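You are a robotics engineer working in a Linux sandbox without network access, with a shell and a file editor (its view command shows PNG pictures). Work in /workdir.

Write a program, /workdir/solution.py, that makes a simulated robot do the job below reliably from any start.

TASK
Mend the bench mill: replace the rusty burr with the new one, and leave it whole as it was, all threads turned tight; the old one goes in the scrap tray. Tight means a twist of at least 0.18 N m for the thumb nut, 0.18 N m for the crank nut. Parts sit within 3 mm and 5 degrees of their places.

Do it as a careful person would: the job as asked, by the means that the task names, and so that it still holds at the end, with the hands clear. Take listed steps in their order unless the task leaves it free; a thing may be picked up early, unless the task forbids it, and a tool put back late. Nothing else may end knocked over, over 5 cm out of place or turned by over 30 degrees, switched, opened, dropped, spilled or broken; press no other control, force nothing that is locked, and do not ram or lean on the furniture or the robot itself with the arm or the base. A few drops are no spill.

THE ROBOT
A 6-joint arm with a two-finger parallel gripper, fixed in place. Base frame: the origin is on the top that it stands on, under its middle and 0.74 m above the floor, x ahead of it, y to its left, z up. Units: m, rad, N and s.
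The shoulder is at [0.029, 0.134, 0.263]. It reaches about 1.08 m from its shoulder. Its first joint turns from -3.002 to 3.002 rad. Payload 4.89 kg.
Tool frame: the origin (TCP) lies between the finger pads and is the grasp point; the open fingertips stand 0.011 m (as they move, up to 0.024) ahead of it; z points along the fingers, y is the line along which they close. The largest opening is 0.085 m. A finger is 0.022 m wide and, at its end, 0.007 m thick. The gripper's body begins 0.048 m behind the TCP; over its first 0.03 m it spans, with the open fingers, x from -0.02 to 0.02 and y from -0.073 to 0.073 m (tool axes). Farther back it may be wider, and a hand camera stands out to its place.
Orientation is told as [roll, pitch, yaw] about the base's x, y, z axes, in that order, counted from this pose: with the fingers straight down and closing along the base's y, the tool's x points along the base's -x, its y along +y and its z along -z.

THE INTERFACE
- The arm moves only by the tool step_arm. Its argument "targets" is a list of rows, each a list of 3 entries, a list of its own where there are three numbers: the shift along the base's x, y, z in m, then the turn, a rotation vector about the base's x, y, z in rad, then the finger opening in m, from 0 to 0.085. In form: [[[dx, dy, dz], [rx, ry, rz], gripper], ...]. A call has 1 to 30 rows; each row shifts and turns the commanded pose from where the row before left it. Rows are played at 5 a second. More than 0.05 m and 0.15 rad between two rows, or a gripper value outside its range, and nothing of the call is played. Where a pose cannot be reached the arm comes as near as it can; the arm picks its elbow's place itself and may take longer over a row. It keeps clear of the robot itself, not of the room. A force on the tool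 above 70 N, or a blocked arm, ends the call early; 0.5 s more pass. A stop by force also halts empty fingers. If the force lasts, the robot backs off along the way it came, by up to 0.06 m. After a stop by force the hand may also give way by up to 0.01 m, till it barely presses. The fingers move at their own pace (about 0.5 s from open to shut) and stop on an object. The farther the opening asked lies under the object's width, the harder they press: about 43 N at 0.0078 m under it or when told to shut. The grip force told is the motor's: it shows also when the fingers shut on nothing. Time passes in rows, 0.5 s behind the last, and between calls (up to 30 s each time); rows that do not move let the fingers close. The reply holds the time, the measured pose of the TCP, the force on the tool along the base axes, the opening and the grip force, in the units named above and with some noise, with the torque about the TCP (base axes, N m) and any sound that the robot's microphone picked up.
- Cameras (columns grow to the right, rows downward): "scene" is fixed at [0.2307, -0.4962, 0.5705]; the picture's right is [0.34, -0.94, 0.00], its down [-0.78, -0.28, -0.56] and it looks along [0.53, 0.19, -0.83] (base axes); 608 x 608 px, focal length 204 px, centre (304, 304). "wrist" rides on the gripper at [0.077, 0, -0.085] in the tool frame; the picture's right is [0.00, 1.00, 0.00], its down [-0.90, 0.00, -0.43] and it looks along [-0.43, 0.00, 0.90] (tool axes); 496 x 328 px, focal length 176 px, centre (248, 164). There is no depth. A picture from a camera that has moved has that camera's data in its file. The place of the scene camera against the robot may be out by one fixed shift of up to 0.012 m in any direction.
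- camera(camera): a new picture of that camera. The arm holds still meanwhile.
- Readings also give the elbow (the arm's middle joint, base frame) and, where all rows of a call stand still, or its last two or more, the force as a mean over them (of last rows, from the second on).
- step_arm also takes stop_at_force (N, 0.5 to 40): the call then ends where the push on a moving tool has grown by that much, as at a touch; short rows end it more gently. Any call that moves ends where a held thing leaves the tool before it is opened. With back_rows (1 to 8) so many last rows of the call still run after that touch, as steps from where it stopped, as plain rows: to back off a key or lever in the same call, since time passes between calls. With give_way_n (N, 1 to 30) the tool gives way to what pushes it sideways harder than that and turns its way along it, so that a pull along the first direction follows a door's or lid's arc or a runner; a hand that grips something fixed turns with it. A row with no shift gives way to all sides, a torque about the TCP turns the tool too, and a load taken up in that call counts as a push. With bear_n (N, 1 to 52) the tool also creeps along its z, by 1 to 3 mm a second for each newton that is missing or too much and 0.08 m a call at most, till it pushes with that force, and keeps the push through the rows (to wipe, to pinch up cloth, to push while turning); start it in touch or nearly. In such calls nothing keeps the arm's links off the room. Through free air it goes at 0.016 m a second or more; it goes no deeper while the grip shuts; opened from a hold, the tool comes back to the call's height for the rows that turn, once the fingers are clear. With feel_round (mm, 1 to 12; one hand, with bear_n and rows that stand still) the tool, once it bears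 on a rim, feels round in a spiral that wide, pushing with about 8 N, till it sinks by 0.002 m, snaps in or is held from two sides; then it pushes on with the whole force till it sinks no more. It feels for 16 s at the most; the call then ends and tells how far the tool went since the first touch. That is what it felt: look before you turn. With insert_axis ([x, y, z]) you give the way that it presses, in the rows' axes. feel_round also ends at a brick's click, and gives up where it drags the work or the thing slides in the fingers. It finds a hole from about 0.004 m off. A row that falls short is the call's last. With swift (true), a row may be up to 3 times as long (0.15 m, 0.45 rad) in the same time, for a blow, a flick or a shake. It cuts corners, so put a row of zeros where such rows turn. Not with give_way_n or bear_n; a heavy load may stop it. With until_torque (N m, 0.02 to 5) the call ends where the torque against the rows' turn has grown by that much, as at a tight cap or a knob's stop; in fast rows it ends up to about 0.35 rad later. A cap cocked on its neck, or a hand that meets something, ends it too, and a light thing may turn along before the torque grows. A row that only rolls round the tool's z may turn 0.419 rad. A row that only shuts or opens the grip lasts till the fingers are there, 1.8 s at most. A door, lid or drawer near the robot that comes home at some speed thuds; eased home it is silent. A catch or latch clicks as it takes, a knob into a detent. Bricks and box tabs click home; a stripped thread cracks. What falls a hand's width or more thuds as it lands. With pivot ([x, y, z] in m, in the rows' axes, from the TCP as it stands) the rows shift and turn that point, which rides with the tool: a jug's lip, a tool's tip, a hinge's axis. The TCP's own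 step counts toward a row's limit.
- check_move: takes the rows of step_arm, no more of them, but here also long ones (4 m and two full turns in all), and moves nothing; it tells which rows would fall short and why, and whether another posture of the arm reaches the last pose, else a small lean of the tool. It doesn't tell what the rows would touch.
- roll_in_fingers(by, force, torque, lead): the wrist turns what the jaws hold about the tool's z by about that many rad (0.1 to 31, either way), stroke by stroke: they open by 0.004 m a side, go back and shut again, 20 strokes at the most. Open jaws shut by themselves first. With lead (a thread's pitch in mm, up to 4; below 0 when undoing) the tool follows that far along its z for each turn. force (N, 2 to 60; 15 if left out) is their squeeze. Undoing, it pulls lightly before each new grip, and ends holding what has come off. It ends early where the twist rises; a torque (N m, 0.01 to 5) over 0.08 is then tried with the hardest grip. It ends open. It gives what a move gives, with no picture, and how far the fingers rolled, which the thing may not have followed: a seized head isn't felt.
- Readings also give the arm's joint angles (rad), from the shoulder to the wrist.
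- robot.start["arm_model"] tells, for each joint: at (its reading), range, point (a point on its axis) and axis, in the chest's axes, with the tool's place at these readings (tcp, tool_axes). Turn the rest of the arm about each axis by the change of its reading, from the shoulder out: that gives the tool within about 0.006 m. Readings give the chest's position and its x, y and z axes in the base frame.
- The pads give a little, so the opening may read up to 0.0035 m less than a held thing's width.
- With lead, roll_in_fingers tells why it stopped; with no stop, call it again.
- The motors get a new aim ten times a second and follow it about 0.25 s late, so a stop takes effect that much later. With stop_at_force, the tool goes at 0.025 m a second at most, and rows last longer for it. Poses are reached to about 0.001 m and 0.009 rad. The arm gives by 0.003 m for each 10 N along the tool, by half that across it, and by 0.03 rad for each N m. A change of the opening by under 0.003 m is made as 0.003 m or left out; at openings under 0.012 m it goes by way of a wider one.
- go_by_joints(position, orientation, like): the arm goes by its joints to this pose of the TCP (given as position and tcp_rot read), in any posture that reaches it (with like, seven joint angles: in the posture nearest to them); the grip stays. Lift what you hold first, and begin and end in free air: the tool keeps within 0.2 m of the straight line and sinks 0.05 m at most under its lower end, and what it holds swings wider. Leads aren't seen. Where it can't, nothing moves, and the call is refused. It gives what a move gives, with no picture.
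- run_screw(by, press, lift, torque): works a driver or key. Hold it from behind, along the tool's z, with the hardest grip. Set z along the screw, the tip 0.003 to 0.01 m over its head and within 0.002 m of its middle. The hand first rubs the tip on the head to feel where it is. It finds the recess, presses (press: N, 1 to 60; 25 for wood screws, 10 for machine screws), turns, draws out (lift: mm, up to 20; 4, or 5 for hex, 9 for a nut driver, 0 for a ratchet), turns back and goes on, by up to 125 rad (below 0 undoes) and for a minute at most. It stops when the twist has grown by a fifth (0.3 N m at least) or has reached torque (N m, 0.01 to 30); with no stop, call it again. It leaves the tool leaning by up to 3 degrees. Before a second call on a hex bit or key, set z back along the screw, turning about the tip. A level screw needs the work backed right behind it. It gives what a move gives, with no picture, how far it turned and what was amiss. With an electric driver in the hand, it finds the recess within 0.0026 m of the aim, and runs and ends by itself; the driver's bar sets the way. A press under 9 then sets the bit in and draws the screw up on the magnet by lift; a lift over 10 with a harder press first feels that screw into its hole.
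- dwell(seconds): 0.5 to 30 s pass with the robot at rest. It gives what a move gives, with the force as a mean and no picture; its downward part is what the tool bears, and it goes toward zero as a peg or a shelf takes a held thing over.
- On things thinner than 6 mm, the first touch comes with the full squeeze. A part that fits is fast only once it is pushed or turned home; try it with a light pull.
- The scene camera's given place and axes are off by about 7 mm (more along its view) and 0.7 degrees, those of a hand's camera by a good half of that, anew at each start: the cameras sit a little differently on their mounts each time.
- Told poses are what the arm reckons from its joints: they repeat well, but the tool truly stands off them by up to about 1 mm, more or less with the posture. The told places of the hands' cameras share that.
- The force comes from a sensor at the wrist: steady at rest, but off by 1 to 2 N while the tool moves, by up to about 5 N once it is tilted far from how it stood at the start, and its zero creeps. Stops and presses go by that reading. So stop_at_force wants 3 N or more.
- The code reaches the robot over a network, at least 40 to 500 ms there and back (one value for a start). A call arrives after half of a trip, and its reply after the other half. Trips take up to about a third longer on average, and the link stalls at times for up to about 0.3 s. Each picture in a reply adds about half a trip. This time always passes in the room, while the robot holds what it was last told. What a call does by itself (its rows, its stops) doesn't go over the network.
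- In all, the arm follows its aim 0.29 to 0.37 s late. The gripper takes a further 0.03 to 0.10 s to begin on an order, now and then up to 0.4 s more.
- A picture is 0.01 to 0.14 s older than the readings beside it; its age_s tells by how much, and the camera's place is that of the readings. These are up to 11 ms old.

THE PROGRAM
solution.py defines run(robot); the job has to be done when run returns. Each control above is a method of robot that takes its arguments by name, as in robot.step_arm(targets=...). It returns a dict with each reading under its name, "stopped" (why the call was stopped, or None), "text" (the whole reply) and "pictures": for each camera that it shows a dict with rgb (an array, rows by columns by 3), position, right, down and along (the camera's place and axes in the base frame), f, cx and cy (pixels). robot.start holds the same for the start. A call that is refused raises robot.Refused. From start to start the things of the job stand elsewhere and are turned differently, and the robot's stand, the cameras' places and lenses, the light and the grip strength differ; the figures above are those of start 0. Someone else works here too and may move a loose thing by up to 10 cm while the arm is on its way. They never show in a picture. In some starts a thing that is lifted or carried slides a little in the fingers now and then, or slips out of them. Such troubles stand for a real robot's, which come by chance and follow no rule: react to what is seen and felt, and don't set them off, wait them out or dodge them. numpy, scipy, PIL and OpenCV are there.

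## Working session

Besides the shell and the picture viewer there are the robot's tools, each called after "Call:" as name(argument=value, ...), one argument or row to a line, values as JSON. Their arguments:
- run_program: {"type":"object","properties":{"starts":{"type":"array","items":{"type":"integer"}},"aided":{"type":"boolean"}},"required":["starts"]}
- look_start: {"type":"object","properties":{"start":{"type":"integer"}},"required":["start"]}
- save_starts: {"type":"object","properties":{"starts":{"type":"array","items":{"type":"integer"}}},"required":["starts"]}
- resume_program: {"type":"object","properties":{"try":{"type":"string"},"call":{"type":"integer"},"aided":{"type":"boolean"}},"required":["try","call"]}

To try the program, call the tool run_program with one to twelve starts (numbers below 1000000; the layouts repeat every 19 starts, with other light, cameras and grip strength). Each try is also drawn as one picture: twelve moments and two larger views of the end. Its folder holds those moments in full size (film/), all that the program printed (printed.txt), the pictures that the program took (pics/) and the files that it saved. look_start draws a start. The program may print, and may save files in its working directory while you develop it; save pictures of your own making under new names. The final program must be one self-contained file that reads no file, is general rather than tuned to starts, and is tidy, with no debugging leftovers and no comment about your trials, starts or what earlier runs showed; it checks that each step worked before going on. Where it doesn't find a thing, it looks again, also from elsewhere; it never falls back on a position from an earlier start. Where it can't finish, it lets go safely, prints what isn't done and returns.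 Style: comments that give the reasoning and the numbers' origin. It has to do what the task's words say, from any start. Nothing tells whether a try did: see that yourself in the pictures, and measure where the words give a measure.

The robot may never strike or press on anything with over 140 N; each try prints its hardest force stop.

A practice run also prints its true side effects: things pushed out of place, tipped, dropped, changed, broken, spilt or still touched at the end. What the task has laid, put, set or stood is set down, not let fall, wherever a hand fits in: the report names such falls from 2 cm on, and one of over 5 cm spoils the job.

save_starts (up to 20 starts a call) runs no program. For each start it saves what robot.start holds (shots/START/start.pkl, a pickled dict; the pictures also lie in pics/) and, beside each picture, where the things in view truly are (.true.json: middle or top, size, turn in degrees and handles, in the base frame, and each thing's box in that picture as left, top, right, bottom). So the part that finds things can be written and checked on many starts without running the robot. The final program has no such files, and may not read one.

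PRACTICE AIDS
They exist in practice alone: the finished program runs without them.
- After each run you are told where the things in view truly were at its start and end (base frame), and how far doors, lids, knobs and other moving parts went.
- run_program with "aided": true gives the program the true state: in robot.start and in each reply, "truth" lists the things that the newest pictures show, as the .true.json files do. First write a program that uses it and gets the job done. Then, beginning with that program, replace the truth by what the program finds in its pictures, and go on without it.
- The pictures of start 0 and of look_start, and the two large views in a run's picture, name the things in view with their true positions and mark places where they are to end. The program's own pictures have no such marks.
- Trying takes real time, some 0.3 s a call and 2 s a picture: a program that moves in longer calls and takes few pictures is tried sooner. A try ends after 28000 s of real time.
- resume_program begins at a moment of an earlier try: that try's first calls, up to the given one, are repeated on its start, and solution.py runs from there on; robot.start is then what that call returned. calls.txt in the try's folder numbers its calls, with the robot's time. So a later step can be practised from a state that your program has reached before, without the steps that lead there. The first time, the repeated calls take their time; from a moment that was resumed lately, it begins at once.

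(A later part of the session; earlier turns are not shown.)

```bash
cd /workdir && ls sol dev && wc -l sol/* && cat sol/10_head.py sol/20_vision.py
```

```text
dev:
base.py
build.sh
data.py
e1.py
e10.py
e11.py
e12.py
e13.py
e14.py
e2.py
e3.py
e4.py
e5.py
e6.py
e7.py
e8.py
e9.py
ed.py
exp.py
inject.py
lib.py
maps.py
mont.py
ops.py
pm.py
sum.sh
trace.py
tv.sh
vz.py

sol:
10_head.py
20_vision.py
25_models.py
30_arm.py
40_job.py
   52 sol/10_head.py
  236 sol/20_vision.py
  182 sol/25_models.py
  120 sol/30_arm.py
  854 sol/40_job.py
 1444 total
"""Mend the bench mill: take it apart, swap the burr, and build it up again.

Lengths are in m, angles in rad, forces in N. A pose on the table is (x, y, yaw).
The mill's own axes are u along its length and v along the crank.
"""
from functools import cache

import cv2
import numpy as np
from scipy import ndimage
from scipy.spatial.transform import Rotation

UP = np.array([0.0, 0.0, 1.0])
STILL = np.zeros(3)


class Trouble(Exception):
    """A step did not work out."""


def heading(angle):
    return np.array([np.cos(angle), np.sin(angle)])


def wrap(angle, period=2 * np.pi):
    return (angle + period / 2) % period - period / 2


def placed(points, pose):
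    """Points of a thing's own frame, with the thing at this pose."""
    points = np.array(points, float)
    c, s = heading(pose[2])
    points[..., :2] = points[..., :2] @ [[c, s], [-s, c]] + pose[:2]
    return points


def ramp(value, low, high):
    return np.clip((value - low) / (high - low), 0, 1).astype(np.float32)


def circle(radius, z, u=0.0, v=0.0, count=16):
    angle = np.arange(count) * 2 * np.pi / count
    return np.column_stack([u + radius * np.cos(angle), v + radius * np.sin(angle), np.full(count, z)])


def span(low, high, step=0.008):
    return np.linspace(low, high, int(np.ceil(abs(high - low) / step)) + 1)


def lattice(xs, ys, zs):
    return np.stack(np.meshgrid(xs, ys, zs, indexing="ij"), -1).reshape(-1, 3).astype(float)


# ---------------------------------------------------------------- pictures

class View:
    """A picture, its camera, and maps of what its colours mean."""

    def __init__(self, picture, origin, axes, mount, covers):
        self.origin, self.axes = origin, axes
        self.focal = picture["f"]
        self.middle = np.array([picture["cx"], picture["cy"]]) - 0.5
        self.mount = mount      # the error of the camera's seat (shift, turn), shared by all views
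        self.image = cv2.GaussianBlur(np.asarray(picture["rgb"], np.float32), (0, 0), 0.7)
        self.hidden = np.zeros(self.image.shape[:2], np.uint8)
        for body in covers:
            paint(self.hidden, self.project(body), 4)
        self.maps = colour_maps(self.image, self.hidden == 0)

    def camera(self, mount=None):
        mount = self.mount if mount is None else mount
        return self.origin + self.axes @ mount[:3], self.axes @ Rotation.from_rotvec(mount[3:]).as_matrix()

    def project(self, points, mount=None):
        origin, axes = self.camera(mount)
        local = (points - origin) @ axes
        return self.middle + self.focal * local[..., :2] / np.maximum(local[..., 2:], 1e-3)

    def sample(self, layer, pixels, outside=0.0):
        pixels = np.clip(pixels, -9, 9999).astype(np.float32)
        return cv2.remap(layer, pixels[..., 0], pixels[..., 1], cv2.INTER_LINEAR, borderValue=outside)

    def plan(self, name, xs, ys, z):
        """A colour map as seen from straight above, true for things at height z."""
        points = lattice(xs, ys, [z]).reshape(len(xs), len(ys), 3)
        layer = self.sample(self.maps[name.removeprefix("not ")], self.project(points))
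        return 1 - layer if name.startswith("not ") else layer


def paint(mask, pixels, margin):
    hull = cv2.convexHull(np.clip(pixels, -3000, 3000).round().astype(np.int32))
    cv2.fillConvexPoly(mask, hull, 1)
    cv2.polylines(mask, [hull], True, 1, 2 * margin)


def colour_maps(image, clear):
    """Colours are taken as log ratios against the green table top, the largest thing in view.

    That cancels exposure and colour cast. The limits lie midway between the materials.
    """
    logs = np.log(image + 4)
    red, green, blue = np.moveaxis(logs, -1, 0)
    likely = clear & (green > red - 0.07) & (green > blue + 0.08) & (green > np.log(80))
    if likely.sum() > 200:
        logs = logs - np.median(logs[likely], axis=0)
    red, green, blue = np.moveaxis(logs, -1, 0)
    light, warm, yellow = logs.mean(-1), red - green, green - blue
    greenness = 0.35 * yellow - 0.65 * warm
    # The top has soft shadows but no sharp edges, so edges fence it off from pale things.
    slope = np.maximum(np.hypot(*np.gradient(cv2.GaussianBlur(light, (0, 0), 0.8))),
                       HUE * np.hypot(*np.gradient(cv2.GaussianBlur(greenness, (0, 0), 1.5))))
    top = clear & (greenness > -0.052) & (yellow > -0.13) & (yellow < 0.22) & (light > -1.3)
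    labels, count = ndimage.label(ndimage.binary_opening(top & (slope < 0.045)))
    sizes = np.bincount(labels.ravel(), minlength=2)[1:]
    table = ndimage.binary_dilation(labels == 1 + sizes.argmax(), mask=top).astype(np.float32)
    # Bare steel is grey against the table right beside it, which is greener in the shade.
    nearby = cv2.GaussianBlur(greenness * table, (0, 0), 10) / (cv2.GaussianBlur(table, (0, 0), 10) + 1e-3)
    grey = ramp(nearby - greenness, 0.015, 0.055)
    white = ramp(-greenness, 0.02, 0.04) * ramp(light, -0.7, -0.4) * ramp(-abs(warm), -0.25, -0.18)
    # Where polished metal mirrors a lamp, its colour is washed out.
    glare = (1 - table) * ramp(image[..., :2].min(-1), 225, 245) * ramp(light, 0.05, 0.12)
    plain = (1 - table) * ramp(-abs(warm - 0.06), -0.2, -0.14) * ramp(-abs(yellow + 0.1), -0.25, -0.15)
    maps = {
        "table": table,
        "grey": grey,
        "green": 1 - grey,
        "white": white,
        "clean table": table * (1 - white),
        "pale": plain * ramp(light, -0.6, -0.25),
        "dark": plain * ramp(-light, 0.05, 0.35),
        "blue": ramp(-yellow, 0.15, 0.28) * ramp(-warm, -0.04, 0.04),
        "copper": ramp(warm, 0.08, 0.18) * ramp(yellow, -0.03, 0.1),
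        "red": ramp(warm, 0.3, 0.45) * ramp(-yellow, -0.22, -0.1),
        "brass": np.maximum(ramp(yellow, 0.15, 0.3) * ramp(-warm, -0.6, -0.45), glare),
    }
    return {name: layer * clear for name, layer in maps.items()}


# ---------------------------------------------------------------- finding and measuring

def search(view, marks, centre, reach, yaws, step, count=3):
    """The poses near a place where the picture best shows a thing's coloured marks.

    Each group of marks scores the share that has its colour; all groups have to fit.
    """
    pad = int(max(np.hypot(*points[:, :2].T).max() for _, points in marks) / step) + 2
    size = 2 * int(reach / step) + 1
    ticks = (np.arange(size + 2 * pad) - size // 2 - pad) * step
    layers = [view.plan(name, centre[0] + ticks, centre[1] + ticks, points[:, 2].mean()) for name, points in marks]
    best, best_yaw = np.zeros((size, size), np.float32), np.zeros((size, size))
    for yaw in yaws:
        score = np.ones_like(best)
        for layer, (_, points) in zip(layers, marks):
            cells = np.round(placed(points, (0, 0, yaw))[:, :2] / step).astype(int) + pad
            score *= sum(layer[i:i + size, j:j + size] for i, j in cells) / len(cells)
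        best_yaw[score > best] = yaw
        best = np.maximum(best, score)
    found, apart = [], int(0.02 / step)
    smooth = cv2.GaussianBlur(best, (0, 0), 1)
    for _ in range(count):
        i, j = np.unravel_index(smooth.argmax(), smooth.shape)
        pose = np.array([centre[0] + ticks[i + pad], centre[1] + ticks[j + pad], best_yaw[i, j]])
        found.append((best[i, j] ** (1 / len(marks)), pose))
        smooth[max(i - apart, 0):i + apart + 1, max(j - apart, 0):j + apart + 1] = -1
    return found


def search_all(views, marks, centre, yaws):
    """The best score and pose that any of these pictures gives on the whole table."""
    return max((search(view, marks, centre, 0.6, yaws, 0.005, 1)[0] for view in views), key=lambda found: found[0])


class Solid:
    """A prism from `foot` to `rim`. The `edge` to measure is its "outline", "top" rim, "flank", a "hole" or None."""

    def __init__(self, rim, foot, normals, edge, axis=UP):
        self.rim, self.foot, self.normals, self.edge, self.axis = rim, foot, normals, edge, axis
        self.corners = np.vstack([rim, foot])
        self.top = self.corners[:, 2].max()

    def moved(self, shift, turn=Rotation.identity(), measured=True):
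        return Solid(turn.apply(self.rim) + shift, turn.apply(self.foot) + shift, turn.apply(self.normals),
                     self.edge if measured else None, turn.apply(self.axis))

    def covers(self, point):
        return np.all(np.sum((point[:2] - self.rim[:, :2]) * self.normals[:, :2], 1) <= 0)


def disc(radius, bottom, top, edge=None, u=0.0, v=0.0):
    count = max(24, int(radius * 2000))
    return Solid(circle(radius, top, u, v, count), circle(radius, bottom, u, v, count), circle(1, 0, count=count), edge)


def block(half_u, half_v, bottom, top, edge=None, v=0.0):
    outline, normals = [], []
    for normal in ([1, 0, 0], [-1, 0, 0], [0, 1, 0], [0, -1, 0]):
        along = np.abs(normal)[[1, 0, 2]] * [half_u, half_v, 0]
        for share in np.linspace(-0.98, 0.98, int(along.sum() / 0.002)):
            outline.append(np.multiply(normal, [half_u, half_v, 0]) + share * along + [0, v, 0])
            normals.append(normal)
    return Solid(outline + top * UP, outline + bottom * UP, np.array(normals, float), edge)


def visible_edges(view, solids, pose):
    """Edge points of a model (solids listed from its top down) that this view shows."""
    covered = view.hidden.copy()
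    eye, axis = view.camera()[0], placed(solids[0].axis, (0, 0, pose[2]))
    sight = eye - placed(solids[0].rim[0], pose)
    end_on = sight @ axis / np.linalg.norm(sight)
    order = 1 if end_on > 0 else -1     # a tipped thing may show its underside
    # A hole shows only from its end; a flank has its own part behind it unless it is seen from the side.
    plain = {"outline": True, "top": True, "hole": abs(end_on) > 0.45, "flank": abs(end_on) < 0.7}
    for index, solid in list(enumerate(solids))[::order]:
        if plain.get(solid.edge):
            near, far = (solid.rim, solid.foot)[::order]
            normals = placed(solid.normals, (0, 0, pose[2]))
            facing = (np.sum((eye - placed(near, pose)) * normals, 1) > 0) & (solid.edge in ("outline", "flank"))
            model = np.where(facing[:, None], far, near)
            points = placed(model, pose)
            pixels = view.project(points)
            shown = view.sample(covered.astype(np.float32), pixels[None], 1.0)[0] == 0
            shown &= np.all((pixels > 5) & (pixels < 2 * view.middle - 5), axis=1)
            along = view.project(points + 1e-4 * np.cross(axis, normals)) - pixels
            across = along[:, ::-1] * [1, -1] / (np.linalg.norm(along, axis=1, keepdims=True) + 1e-9)
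            across *= np.sign(np.sum(across * (view.project(points + 1e-4 * normals) - pixels), 1))[:, None]
            if shown.any():
                yield index, model[shown], pixels[shown], across[shown]
        if solid.edge != "hole":
            paint(covered, view.project(placed(solid.corners, pose)), 2)


def nearest_edges(view, pixels, across, reach):
    """Where, within `reach` px across the model's edge, the colour changes most, and how much."""
    steps = np.arange(-reach - 1, reach + 1.01, 0.5)
    profile = view.sample(view.image, pixels[:, None] + steps[:, None] * across[:, None])
    change = np.linalg.norm(profile[:, 2:] - profile[:, :-2], axis=2)
    steps = steps[2:-2]
    before, here, after = change[:, :-2], change[:, 1:-1], change[:, 2:]
    peaks = here * (here >= before) * (here >= after)
    pick = np.arange(len(pixels)), np.argmax(np.sqrt(peaks) * np.exp(-0.5 * (steps / reach) ** 2), axis=1)
    bend = np.minimum(before[pick] - 2 * here[pick] + after[pick], -1e-6)
    offset = steps[pick[1]] + np.clip(0.25 * (before[pick] - after[pick]) / bend, -0.25, 0.25)
    return pixels + offset[:, None] * across, ramp(peaks[pick], 4, 20)


def fit(views, solids, pose, reaches=(5, 3, 2, 1.5), calibrate=False):
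    """Lay a model's edges on the pictures' edges. Gives the pose and the share that agrees.

    Blur moves an edge toward its dark or light side, so each solid may swell by a part of a pixel.
    With `calibrate`, views from all round also give the error of the camera's seat.
    """
    mount = views[0].mount
    state = np.concatenate([pose, mount, np.zeros(len(solids))])
    # How far each unknown may be off beforehand; the seat's figures are those stated for the camera.
    seat = [0.004] * 3 + [0.007] * 3 if calibrate else [1e-7] * 6
    spread = np.array([0.05, 0.05, 0.3] + seat + [0.3] * len(solids))
    prior = state.copy()
    for reach in reaches:
        matches = [(view, index, points, across, *nearest_edges(view, pixels, across, reach))
                   for view in views for index, points, pixels, across in visible_edges(view, solids, state[:3])]
        if sum(len(match[2]) for match in matches) < 12:
            return np.array(pose), 0.0
        strength = np.concatenate([match[5] for match in matches])

        def misses(x):
            return np.concatenate([np.sum((view.project(placed(points, x), x[3:9]) - seen) * across, 1) + x[9 + index]
                                   for view, index, points, across, seen, _ in matches])

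        miss = misses(state)
        slopes = np.column_stack([(misses(state + nudge) - miss) * 1e3 for nudge in np.diag(spread * 1e-3)])
        change = np.zeros(len(state))
        for scale in np.geomspace(reach, reach / 4, 5):
            weight = strength / (1 + ((miss + slopes @ change) / scale) ** 2) ** 2
            change = -np.linalg.solve(slopes.T * weight @ slopes + np.eye(len(state)),
                                      slopes.T * weight @ miss + (state - prior) / spread)
        state += change * spread
        if calibrate:
            mount[:] = state[3:9]
    return state[:3], float(np.mean((abs(misses(state)) < 0.8) & (strength > 0.1)))


def best_fit(views, solids, guesses, reaches):
    """A fit can settle on the wrong edges, so it is started from several guesses."""
    return max((fit(views, solids, guess, reaches) for guess in guesses), key=lambda found: found[1])


def around(pose, radius):
    return pose + np.vstack([np.zeros(3), circle(radius, 0, count=6)])
```

```bash
cd /workdir && cat sol/25_models.py
```

```text
# ---------------------------------------------------------------- the things
# Sizes are those of the mill's parts, as measured with the calibrated hand camera.

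WIDE = 0.085            # the largest opening
TIP = 0.0237            # from the TCP to the ends of fingers shut on a nut
STUD = 0.072            # the two studs stand this far along u from the spindle
KNOB = 0.085            # and the crank's knob this far along v

BODY = [block(0.0897, 0.0537, 0.068, 0.076, "top"), block(0.1037, 0.0655, 0.0, 0.01, "outline")]
POSTS = [disc(0.006, 0.076, 0.178)] + [disc(0.006, 0.076, 0.116, u=u) for u in (-STUD, STUD)]

# Each part stands on z = 0 with its axis at u = v = 0.
THUMB_NUT, CRANK_NUT = ([disc(bore, 0.016, 0.016, "hole"), disc(0.0125, 0.0057, 0.016, "outline"),
                         disc(0.0075, 0.0, 0.0057, "flank"), disc(bore, 0.0, 0.0, "hole")] for bore in (0.003, 0.004))
CRANK = [disc(0.012, 0.008, 0.037, v=KNOB), disc(0.004, 0.012, 0.012, "hole"), disc(0.011, 0.0, 0.012, "outline"),
         block(0.0068, 0.042, 0.0, 0.006, "outline", v=0.045)]
HOPPER = [disc(0.01, 0.036, 0.05), block(0.034, 0.004, 0.036, 0.042), disc(0.0345, 0.042, 0.042, "hole"),
          disc(0.0383, 0.03, 0.042), block(0.088, 0.0298, 0.0, 0.006, "outline")]
TRAY = block(0.067, 0.052, 0.0, 0.004)      # its floor
CUP = disc(0.033, 0.0, 0.04)
BURR = [disc(0.02, 0.022, 0.022, "hole"), disc(0.0249, 0.0, 0.022, "top")]

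# Marks are (colour, points); a search looks for all of them together.
DECK_MARKS = [("pale", lattice(np.linspace(-0.08, 0.08, 5), [-0.046, 0.046], [0.076]))]
BARE_MARKS = [("table", np.vstack([lattice([-0.13, 0.13], [-0.04, 0, 0.04], [0]),
                                   lattice([-0.07, 0, 0.07], [-0.09, 0.09], [0])]))]
HOPPER_MARKS = [("copper", circle(0.03, 0.04)), ("dark", lattice([-0.08, -0.05, 0.05, 0.08], [-0.02, 0.02], [0.006]))]
CRANK_MARKS = [("blue", lattice([0], np.arange(0.025, 0.07, 0.005), [0.006])),
               ("copper", circle(0.004, 0.032, v=KNOB, count=4))]
BURR_MARKS = [("grey", circle(0.0222, 0.022, count=24)), ("green", circle(0.011, 0.022, count=8)),
              ("green", circle(0.033, 0.022)), ("table", circle(0.045, 0.01))]
RUST_MARKS = [("copper", circle(0.0222, 0.022, count=24)), ("table", circle(0.045, 0.01))]
CUP_MARKS = [("white", np.vstack([circle(0.024, 0.038), circle(0.012, 0.038, count=8)])),
             ("clean table", circle(0.046, 0.038))]
TRAY_MARKS = [("red", lattice(np.linspace(-0.062, 0.062, 6), np.linspace(-0.047, 0.047, 5), [0.018]))]
TRAY_FLOOR = lattice(np.linspace(-0.05, 0.05, 35), np.linspace(-0.035, 0.035, 25), [0.012])
TRAY_YAWS = np.radians(np.arange(0, 180, 10))


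def nut_marks(colour):
    return [(colour, circle(0.008, 0.012, count=8)), ("not " + colour, circle(0.022, 0.01))]


def raised(solids, z):
    return [solid.moved(z * UP) for solid in solids]


class Part:
    """A part of the mill. It is on the "mill", in the "hand", on the "table", in the "tray" or "lost"."""

    def __init__(self, name, solids, marks, seat, width, above, facing=None, lean=0.0, stroke=None, start=None,
                 tilts=(), handle=None):
        self.name = name
        self.upright = solids, marks, lean      # lean: of the hand that grips it
        self.facing = facing                    # the tool's yaw against its own; None if it is round
        self.tilts = np.radians([0, *tilts])    # the ways in which it can come to rest, tipped about v
        self.handle = handle                    # the point to grip it by when it lies tipped
        self.seat = np.array(seat, float)       # its foot's place in the mill's frame
        self.width = width                      # across the jaws
        self.open = min(width + 0.015, WIDE)
        self.above = above                      # the TCP's height over its foot when gripped
        # A leaning hand's TCP stands off, so that the pads' ends meet a low part; a high one they meet sooner.
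        self.aside = 0.019 if above < 0.03 else 0.005      # times the lean's sine
        self.stroke = stroke                    # a nut: how far the hand has room to turn it at a time
        self.start = start                      # a nut: its foot's height where the thread begins
        self.where = "mill"
        self.pose = None                        # where it lies, or was last seen
        self.turn = 0.0                         # the tool's yaw against its own in the present grip
        self.mill = None                        # the mill's pose as measured from over the seat
        self.home = None                        # its pose in that frame, as the gripping hand saw it
        self.lie(0.0)

    def lie(self, tilt):
        """Model the part as tipped so far. Its origin is then on the floor under its handle."""
        self.tilt, (self.solids, self.marks, self.lean) = tilt, self.upright
        # The jaws may read 3.5 mm under a held thing's width, and may catch a tipped nut end to end.
        self.least = 0.012 if tilt else self.width - 0.004
        self.shut = self.least - 0.006          # well under its width, for the full squeeze
        if tilt:
            turn = Rotation.from_rotvec([0, tilt, 0])
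            handle = turn.apply(self.handle)
            shift = -np.append(handle[:2], min(turn.apply(solid.corners)[:, 2].min() for solid in self.solids))
            self.solids, self.handle_height = [solid.moved(shift, turn) for solid in self.solids], handle[2] + shift[2]
            if self.facing is not None:         # a nut's marks are those of a blob, which suits any tilt
                self.marks = [(colour, turn.apply(points) + shift) for colour, points in self.marks]

    @property
    def on_side(self):
        return 0 < abs(self.tilt) < 3


@cache
def hand_shape(opening):
    """Points that fill the hand's convex pieces in the tool frame: two fingers, palm, side box, camera, wrist."""
    # The fingers swing forward as they shut, and grow stouter from 20 mm behind their ends.
    tip = np.interp(opening, [0.026, 0.05, 0.076, 0.085], [TIP, 0.0208, 0.0142, 0.0107])
    half, stations = opening / 2, [-0.08, tip - 0.05, tip - 0.02]
    sections = [0.02, 0.02, 0.012], [0.01, half - 0.004, half], [0.07, half + 0.032, half + 0.009]
    finger = []
    for z in span(-0.08, tip):
        side, inner, outer = (np.interp(z, stations, section) for section in sections)
        finger.append(lattice(span(-side, side), span(inner, outer), [z]))
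    return [np.vstack(finger), np.vstack(finger) * [1, -1, 1],
            lattice(span(-0.02, 0.025), span(-0.04, 0.04), [-0.048, -0.08]),
            lattice(span(-0.055, -0.035), span(-0.025, 0.025), [-0.083, -0.12]),
            lattice(span(0.05, 0.1), span(-0.025, 0.025), [-0.083, -0.115]),
            np.vstack([circle(0.04 if z > -0.17 else 0.062, z, count=32) for z in span(-0.09, -0.27, 0.02)])]


def attitude(yaw, lean):
    """The tool's turn from fingers-down: leaning its body toward `yaw`, the camera uppermost."""
    return Rotation.from_euler("xyz", [0, lean, yaw])


def from_tool(points, position, turn):
    return turn.apply(points * [-1, 1, -1]) + position


class Bench:
    """Where the table top is bare, and how high things on it may stand.

    Space through which any picture shows the top is empty; all else counts as filled.
    It is carved in 10 mm columns, and kept in finer cells for the sake of the things whose shape is known.
    """
    CELL = 0.0025

    def __init__(self, far_views, near_views, centre):
        ticks, levels = np.arange(-0.7, 0.7, 4 * self.CELL), np.arange(0, 0.3, 0.015)
        self.corner = centre + ticks[0] - 1.5 * self.CELL
        space = lattice(centre[0] + ticks, centre[1] + ticks, levels).reshape(len(ticks), len(ticks), -1, 3)
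        self.places = space[::2, ::2, 0, :2].reshape(-1, 2)     # those to try for putting things down

        def carve(views):
            empty = np.zeros(space.shape[:3], bool)
            for view in views:
                pixels = view.project(space).reshape(len(ticks), -1, 2)
                table, tray = (view.sample(view.maps[name], pixels).reshape(empty.shape) > 0.9 for name in ("table", "red"))
                empty |= table | tray & (levels > 0.025)
            return empty.repeat(4, 0).repeat(4, 1)

        empty = carve(near_views)
        self.bare = empty[..., 0].copy()        # a far view may also see in under what overhangs
        empty |= carve(far_views)
        self.inside = np.zeros(self.bare.shape, np.uint8)
        paint(self.inside, cv2.boxPoints(cv2.minAreaRect(cv2.findNonZero(empty[..., 0].astype(np.uint8)))), 1)
        self.to_edge = self.depth(self.inside)
        self.fixed = (np.where(empty.any(2), levels[empty.argmax(2)], 0.3) * (self.to_edge > 0.015)).astype(np.float32)

    def depth(self, region):
        """How far each cell lies within a region."""
        return cv2.distanceTransform(region.astype(np.uint8), cv2.DIST_L2, 5) * self.CELL

    def cells(self, points):
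        index = np.round((points[..., :2] - self.corner) / self.CELL).astype(int)
        return tuple(np.moveaxis(np.clip(index, 0, len(self.bare) - 1), -1, 0))

    def is_open(self, place):
        """Whether a place is on the table and not under something tall."""
        return self.inside[self.cells(place)] and self.fixed[self.cells(place)] < 0.05

    def overhung(self, places):
        """How far places lie within 0.14 m of something tall, which may lean out beyond its mapped heights."""
        return np.maximum(0.14 - self.depth(self.fixed < 0.1)[self.cells(places)], 0)

    def footprint(self, solid, pose):
        mask = np.zeros(self.bare.shape, np.uint8)
        paint(mask, ((placed(solid.corners, pose)[:, :2] - self.corner) / self.CELL)[:, ::-1], 0)
        return mask > 0

    def forget(self, solid, pose):
        """Take a known thing, and the fringe that it hid, out of the fixed heights."""
        self.fixed[self.depth(~self.footprint(solid, pose)) < 0.03] = 0

    def heights(self, things, margin):
        """The fixed heights with these (solids, pose) added, all widened by a margin."""
        heights = self.fixed.copy()
        for solids, pose in things:
            for solid in solids:
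                heights[self.footprint(solid, pose) & (heights < solid.top)] = solid.top
        radius = int(round(margin / self.CELL))
        return cv2.dilate(heights, cv2.getStructuringElement(cv2.MORPH_ELLIPSE, (2 * radius + 1,) * 2))
```

```bash
cd /workdir && cat sol/30_arm.py
```

```text
# ---------------------------------------------------------------- the arm

WRIST = 0.242           # from the TCP back to the wrist's cross joint, by the arm model
CRUISE = 0.31           # the TCP passes over everything on the table at this height


class Arm:
    """Rows shift the commanded pose, so that is tracked here; a stop sets it to the measured one."""

    def __init__(self, robot):
        self.robot, self.now = robot, robot.start
        self.grip = min(WIDE, self.now["width"])
        self.pivot = np.array(self.now["arm_model"]["point"][0][:2])
        # The camera is rigid on the hand. Placing it by the TCP's reading keeps sight and touch in one frame.
        picture = self.now["pictures"]["wrist"]
        axes = Rotation.from_matrix(np.array([picture["right"], picture["down"], picture["along"]]).T)
        self.eye = self.rotation.inv().apply(picture["position"] - self.position), self.rotation.inv() * axes
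        self.mount = np.zeros(6)
        self.resync()

    position = property(lambda self: np.array(self.now["position"], float))
    rotation = property(lambda self: Rotation.from_euler("xyz", self.now["tcp_rot"]))
    force = property(lambda self: np.array(self.now["contact_force"], float))
    twist = property(lambda self: self.now["moment"][2])
    width = property(lambda self: self.now["width"])

    def resync(self):
        self.aim, self.turn = self.position, self.rotation
        joints, (_, self.lean, yaw) = self.now["joint angles"], self.now["tcp_rot"]
        wound = joints[0] - joints[-1]      # tells how many times round the yaw is
        self.yaw = wound + wrap(yaw - wound)

    def swing(self, place, yaw=0.0, lean=0.0):
        """The first joint's angle for a tool pose; the wrist runs 0.134 to the left of that joint."""
        x, y = np.moveaxis(place[..., :2] + WRIST * np.sin(lean) * heading(yaw) - self.pivot, -1, 0)
        return np.arctan2(y, x) - np.arcsin(0.134 / np.maximum(np.hypot(x, y), 0.134))

    def wrist_underside(self, position, yaw, lean):
        """Points under the two wrist joints, which lie 0.1 nearer the base and come low as the tool leans."""
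        back, left = attitude(yaw, lean).apply(UP), np.append(heading(self.swing(position, yaw, lean) + np.pi / 2), 0)
        inward = np.cross(back, left)
        joint = position + WRIST * back + 0.1 * inward / np.linalg.norm(inward)
        points = joint + placed(lattice(span(-0.19, 0.06), span(-0.055, 0.055), [-0.06]), (0, 0, np.arctan2(*left[1::-1])))
        return points[np.linalg.norm(points[:, :2] - self.pivot, axis=1) > 0.2]     # nearer in stands the robot itself

    def wound(self, yaw, place, period=2 * np.pi):
        """Of the yaws that serve alike, the one nearest the middle of the last joint's range."""
        middle = self.swing(place)
        return middle + wrap(yaw - middle, period)

    def play(self, rows, **options):
        """Play rows of (shift, turn, opening). True if a touch or the like ended them early."""
        steps = np.array([np.concatenate(row[:2]) for row in rows])
        # The robot rounds each row to 0.1 mm; rounding the running sum keeps that from adding up.
        steps = np.diff(np.cumsum(steps, 0).round(4), axis=0, prepend=0).round(4)
        targets = [[step[:3].tolist(), step[3:].tolist(), round(float(row[2]), 4)] for step, row in zip(steps, rows)]
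        for first in range(0, len(targets), 30):
            batch = targets[first:first + 30]
            self.now = self.robot.step_arm(targets=batch, **options)
            self.grip = batch[-1][2]
            if self.now["stopped"] or "bear_n" in options:
                self.resync()
                return bool(self.now["stopped"])
            for shift, turn, _ in batch:
                self.aim, self.turn = self.aim + shift, Rotation.from_rotvec(turn) * self.turn
                self.yaw += turn[2]
        return False

    def line(self, start, end, pace, spin=0.135):
        """Rows from one (position, yaw, lean) to another, within a row's limits of 0.05 m and 0.15 rad."""
        shift = end[0] - start[0]
        count = int(np.ceil(max(np.linalg.norm(shift) / pace, np.hypot(end[1] - start[1], end[2] - start[2]) / spin, 1)))
        turns = [attitude(*angles) for angles in np.linspace(start[1:], end[1:], count + 1)]
        return [(shift / count, (after * before.inv()).as_rotvec(), self.grip) for before, after in zip(turns, turns[1:])]

    def move(self, *stations, pace=0.045, **options):
        """Go through (position, yaw, lean) stations in straight lines."""
        here = (self.aim, self.yaw, self.lean)
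        rows = []
        for station in stations:
            rows += self.line(here, station, pace)
            here = station
        # A stop leaves the commanded pose a little askew; the first row takes that out.
        askew = attitude(self.yaw, self.lean) * self.turn.inv()
        rows[0] = (rows[0][0], (Rotation.from_rotvec(rows[0][1]) * askew).as_rotvec(), self.grip)
        if askew.magnitude() > 0.012:
            rows[:1] = [(rows[0][0] / 2, rows[0][1] / 2, self.grip)] * 2
        if self.play(rows, **options):
            return True
        self.yaw, self.lean = here[1:]
        return False

    def to_height(self, z, **options):
        return self.move((np.append(self.aim[:2], z), self.yaw, self.lean), **options)

    def feel_to(self, z, force=4):
        """Go up or down until something pushes back. True if it did."""
        return self.to_height(z, pace=0.003, stop_at_force=force)

    def roll(self, angle, grip, pace=0.4):
        """Rows that only roll the upright tool; such rows may turn 0.419 rad."""
        count = int(np.ceil(abs(angle) / pace))
        return [(STILL, UP * angle / count, grip) for _ in range(count)]

    def jaws(self, opening):
        self.play([(STILL, STILL, opening)])

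    def reaches(self, position, yaw, lean):
        """Whether the arm gets there, by way of a point high above, without meeting itself."""
        above = np.append(position[:2], max(CRUISE, position[2]))
        rows = self.line((self.aim, self.yaw, self.lean), (above, yaw, lean), 1.0, 1.0) + [(position - above, STILL, self.grip)]
        return "would fall short" not in self.robot.check_move(targets=[[a.tolist(), b.tolist(), c] for a, b, c in rows])

    def look(self):
        """A picture from the hand, with the hand itself masked out."""
        hand = [from_tool(piece, self.position, self.rotation) for piece in hand_shape(round(self.width, 3))[:3]]
        return View(self.robot.camera(camera="wrist")["pictures"]["wrist"], self.position + self.rotation.apply(self.eye[0]),
                    (self.rotation * self.eye[1]).as_matrix(), self.mount, hand)
```

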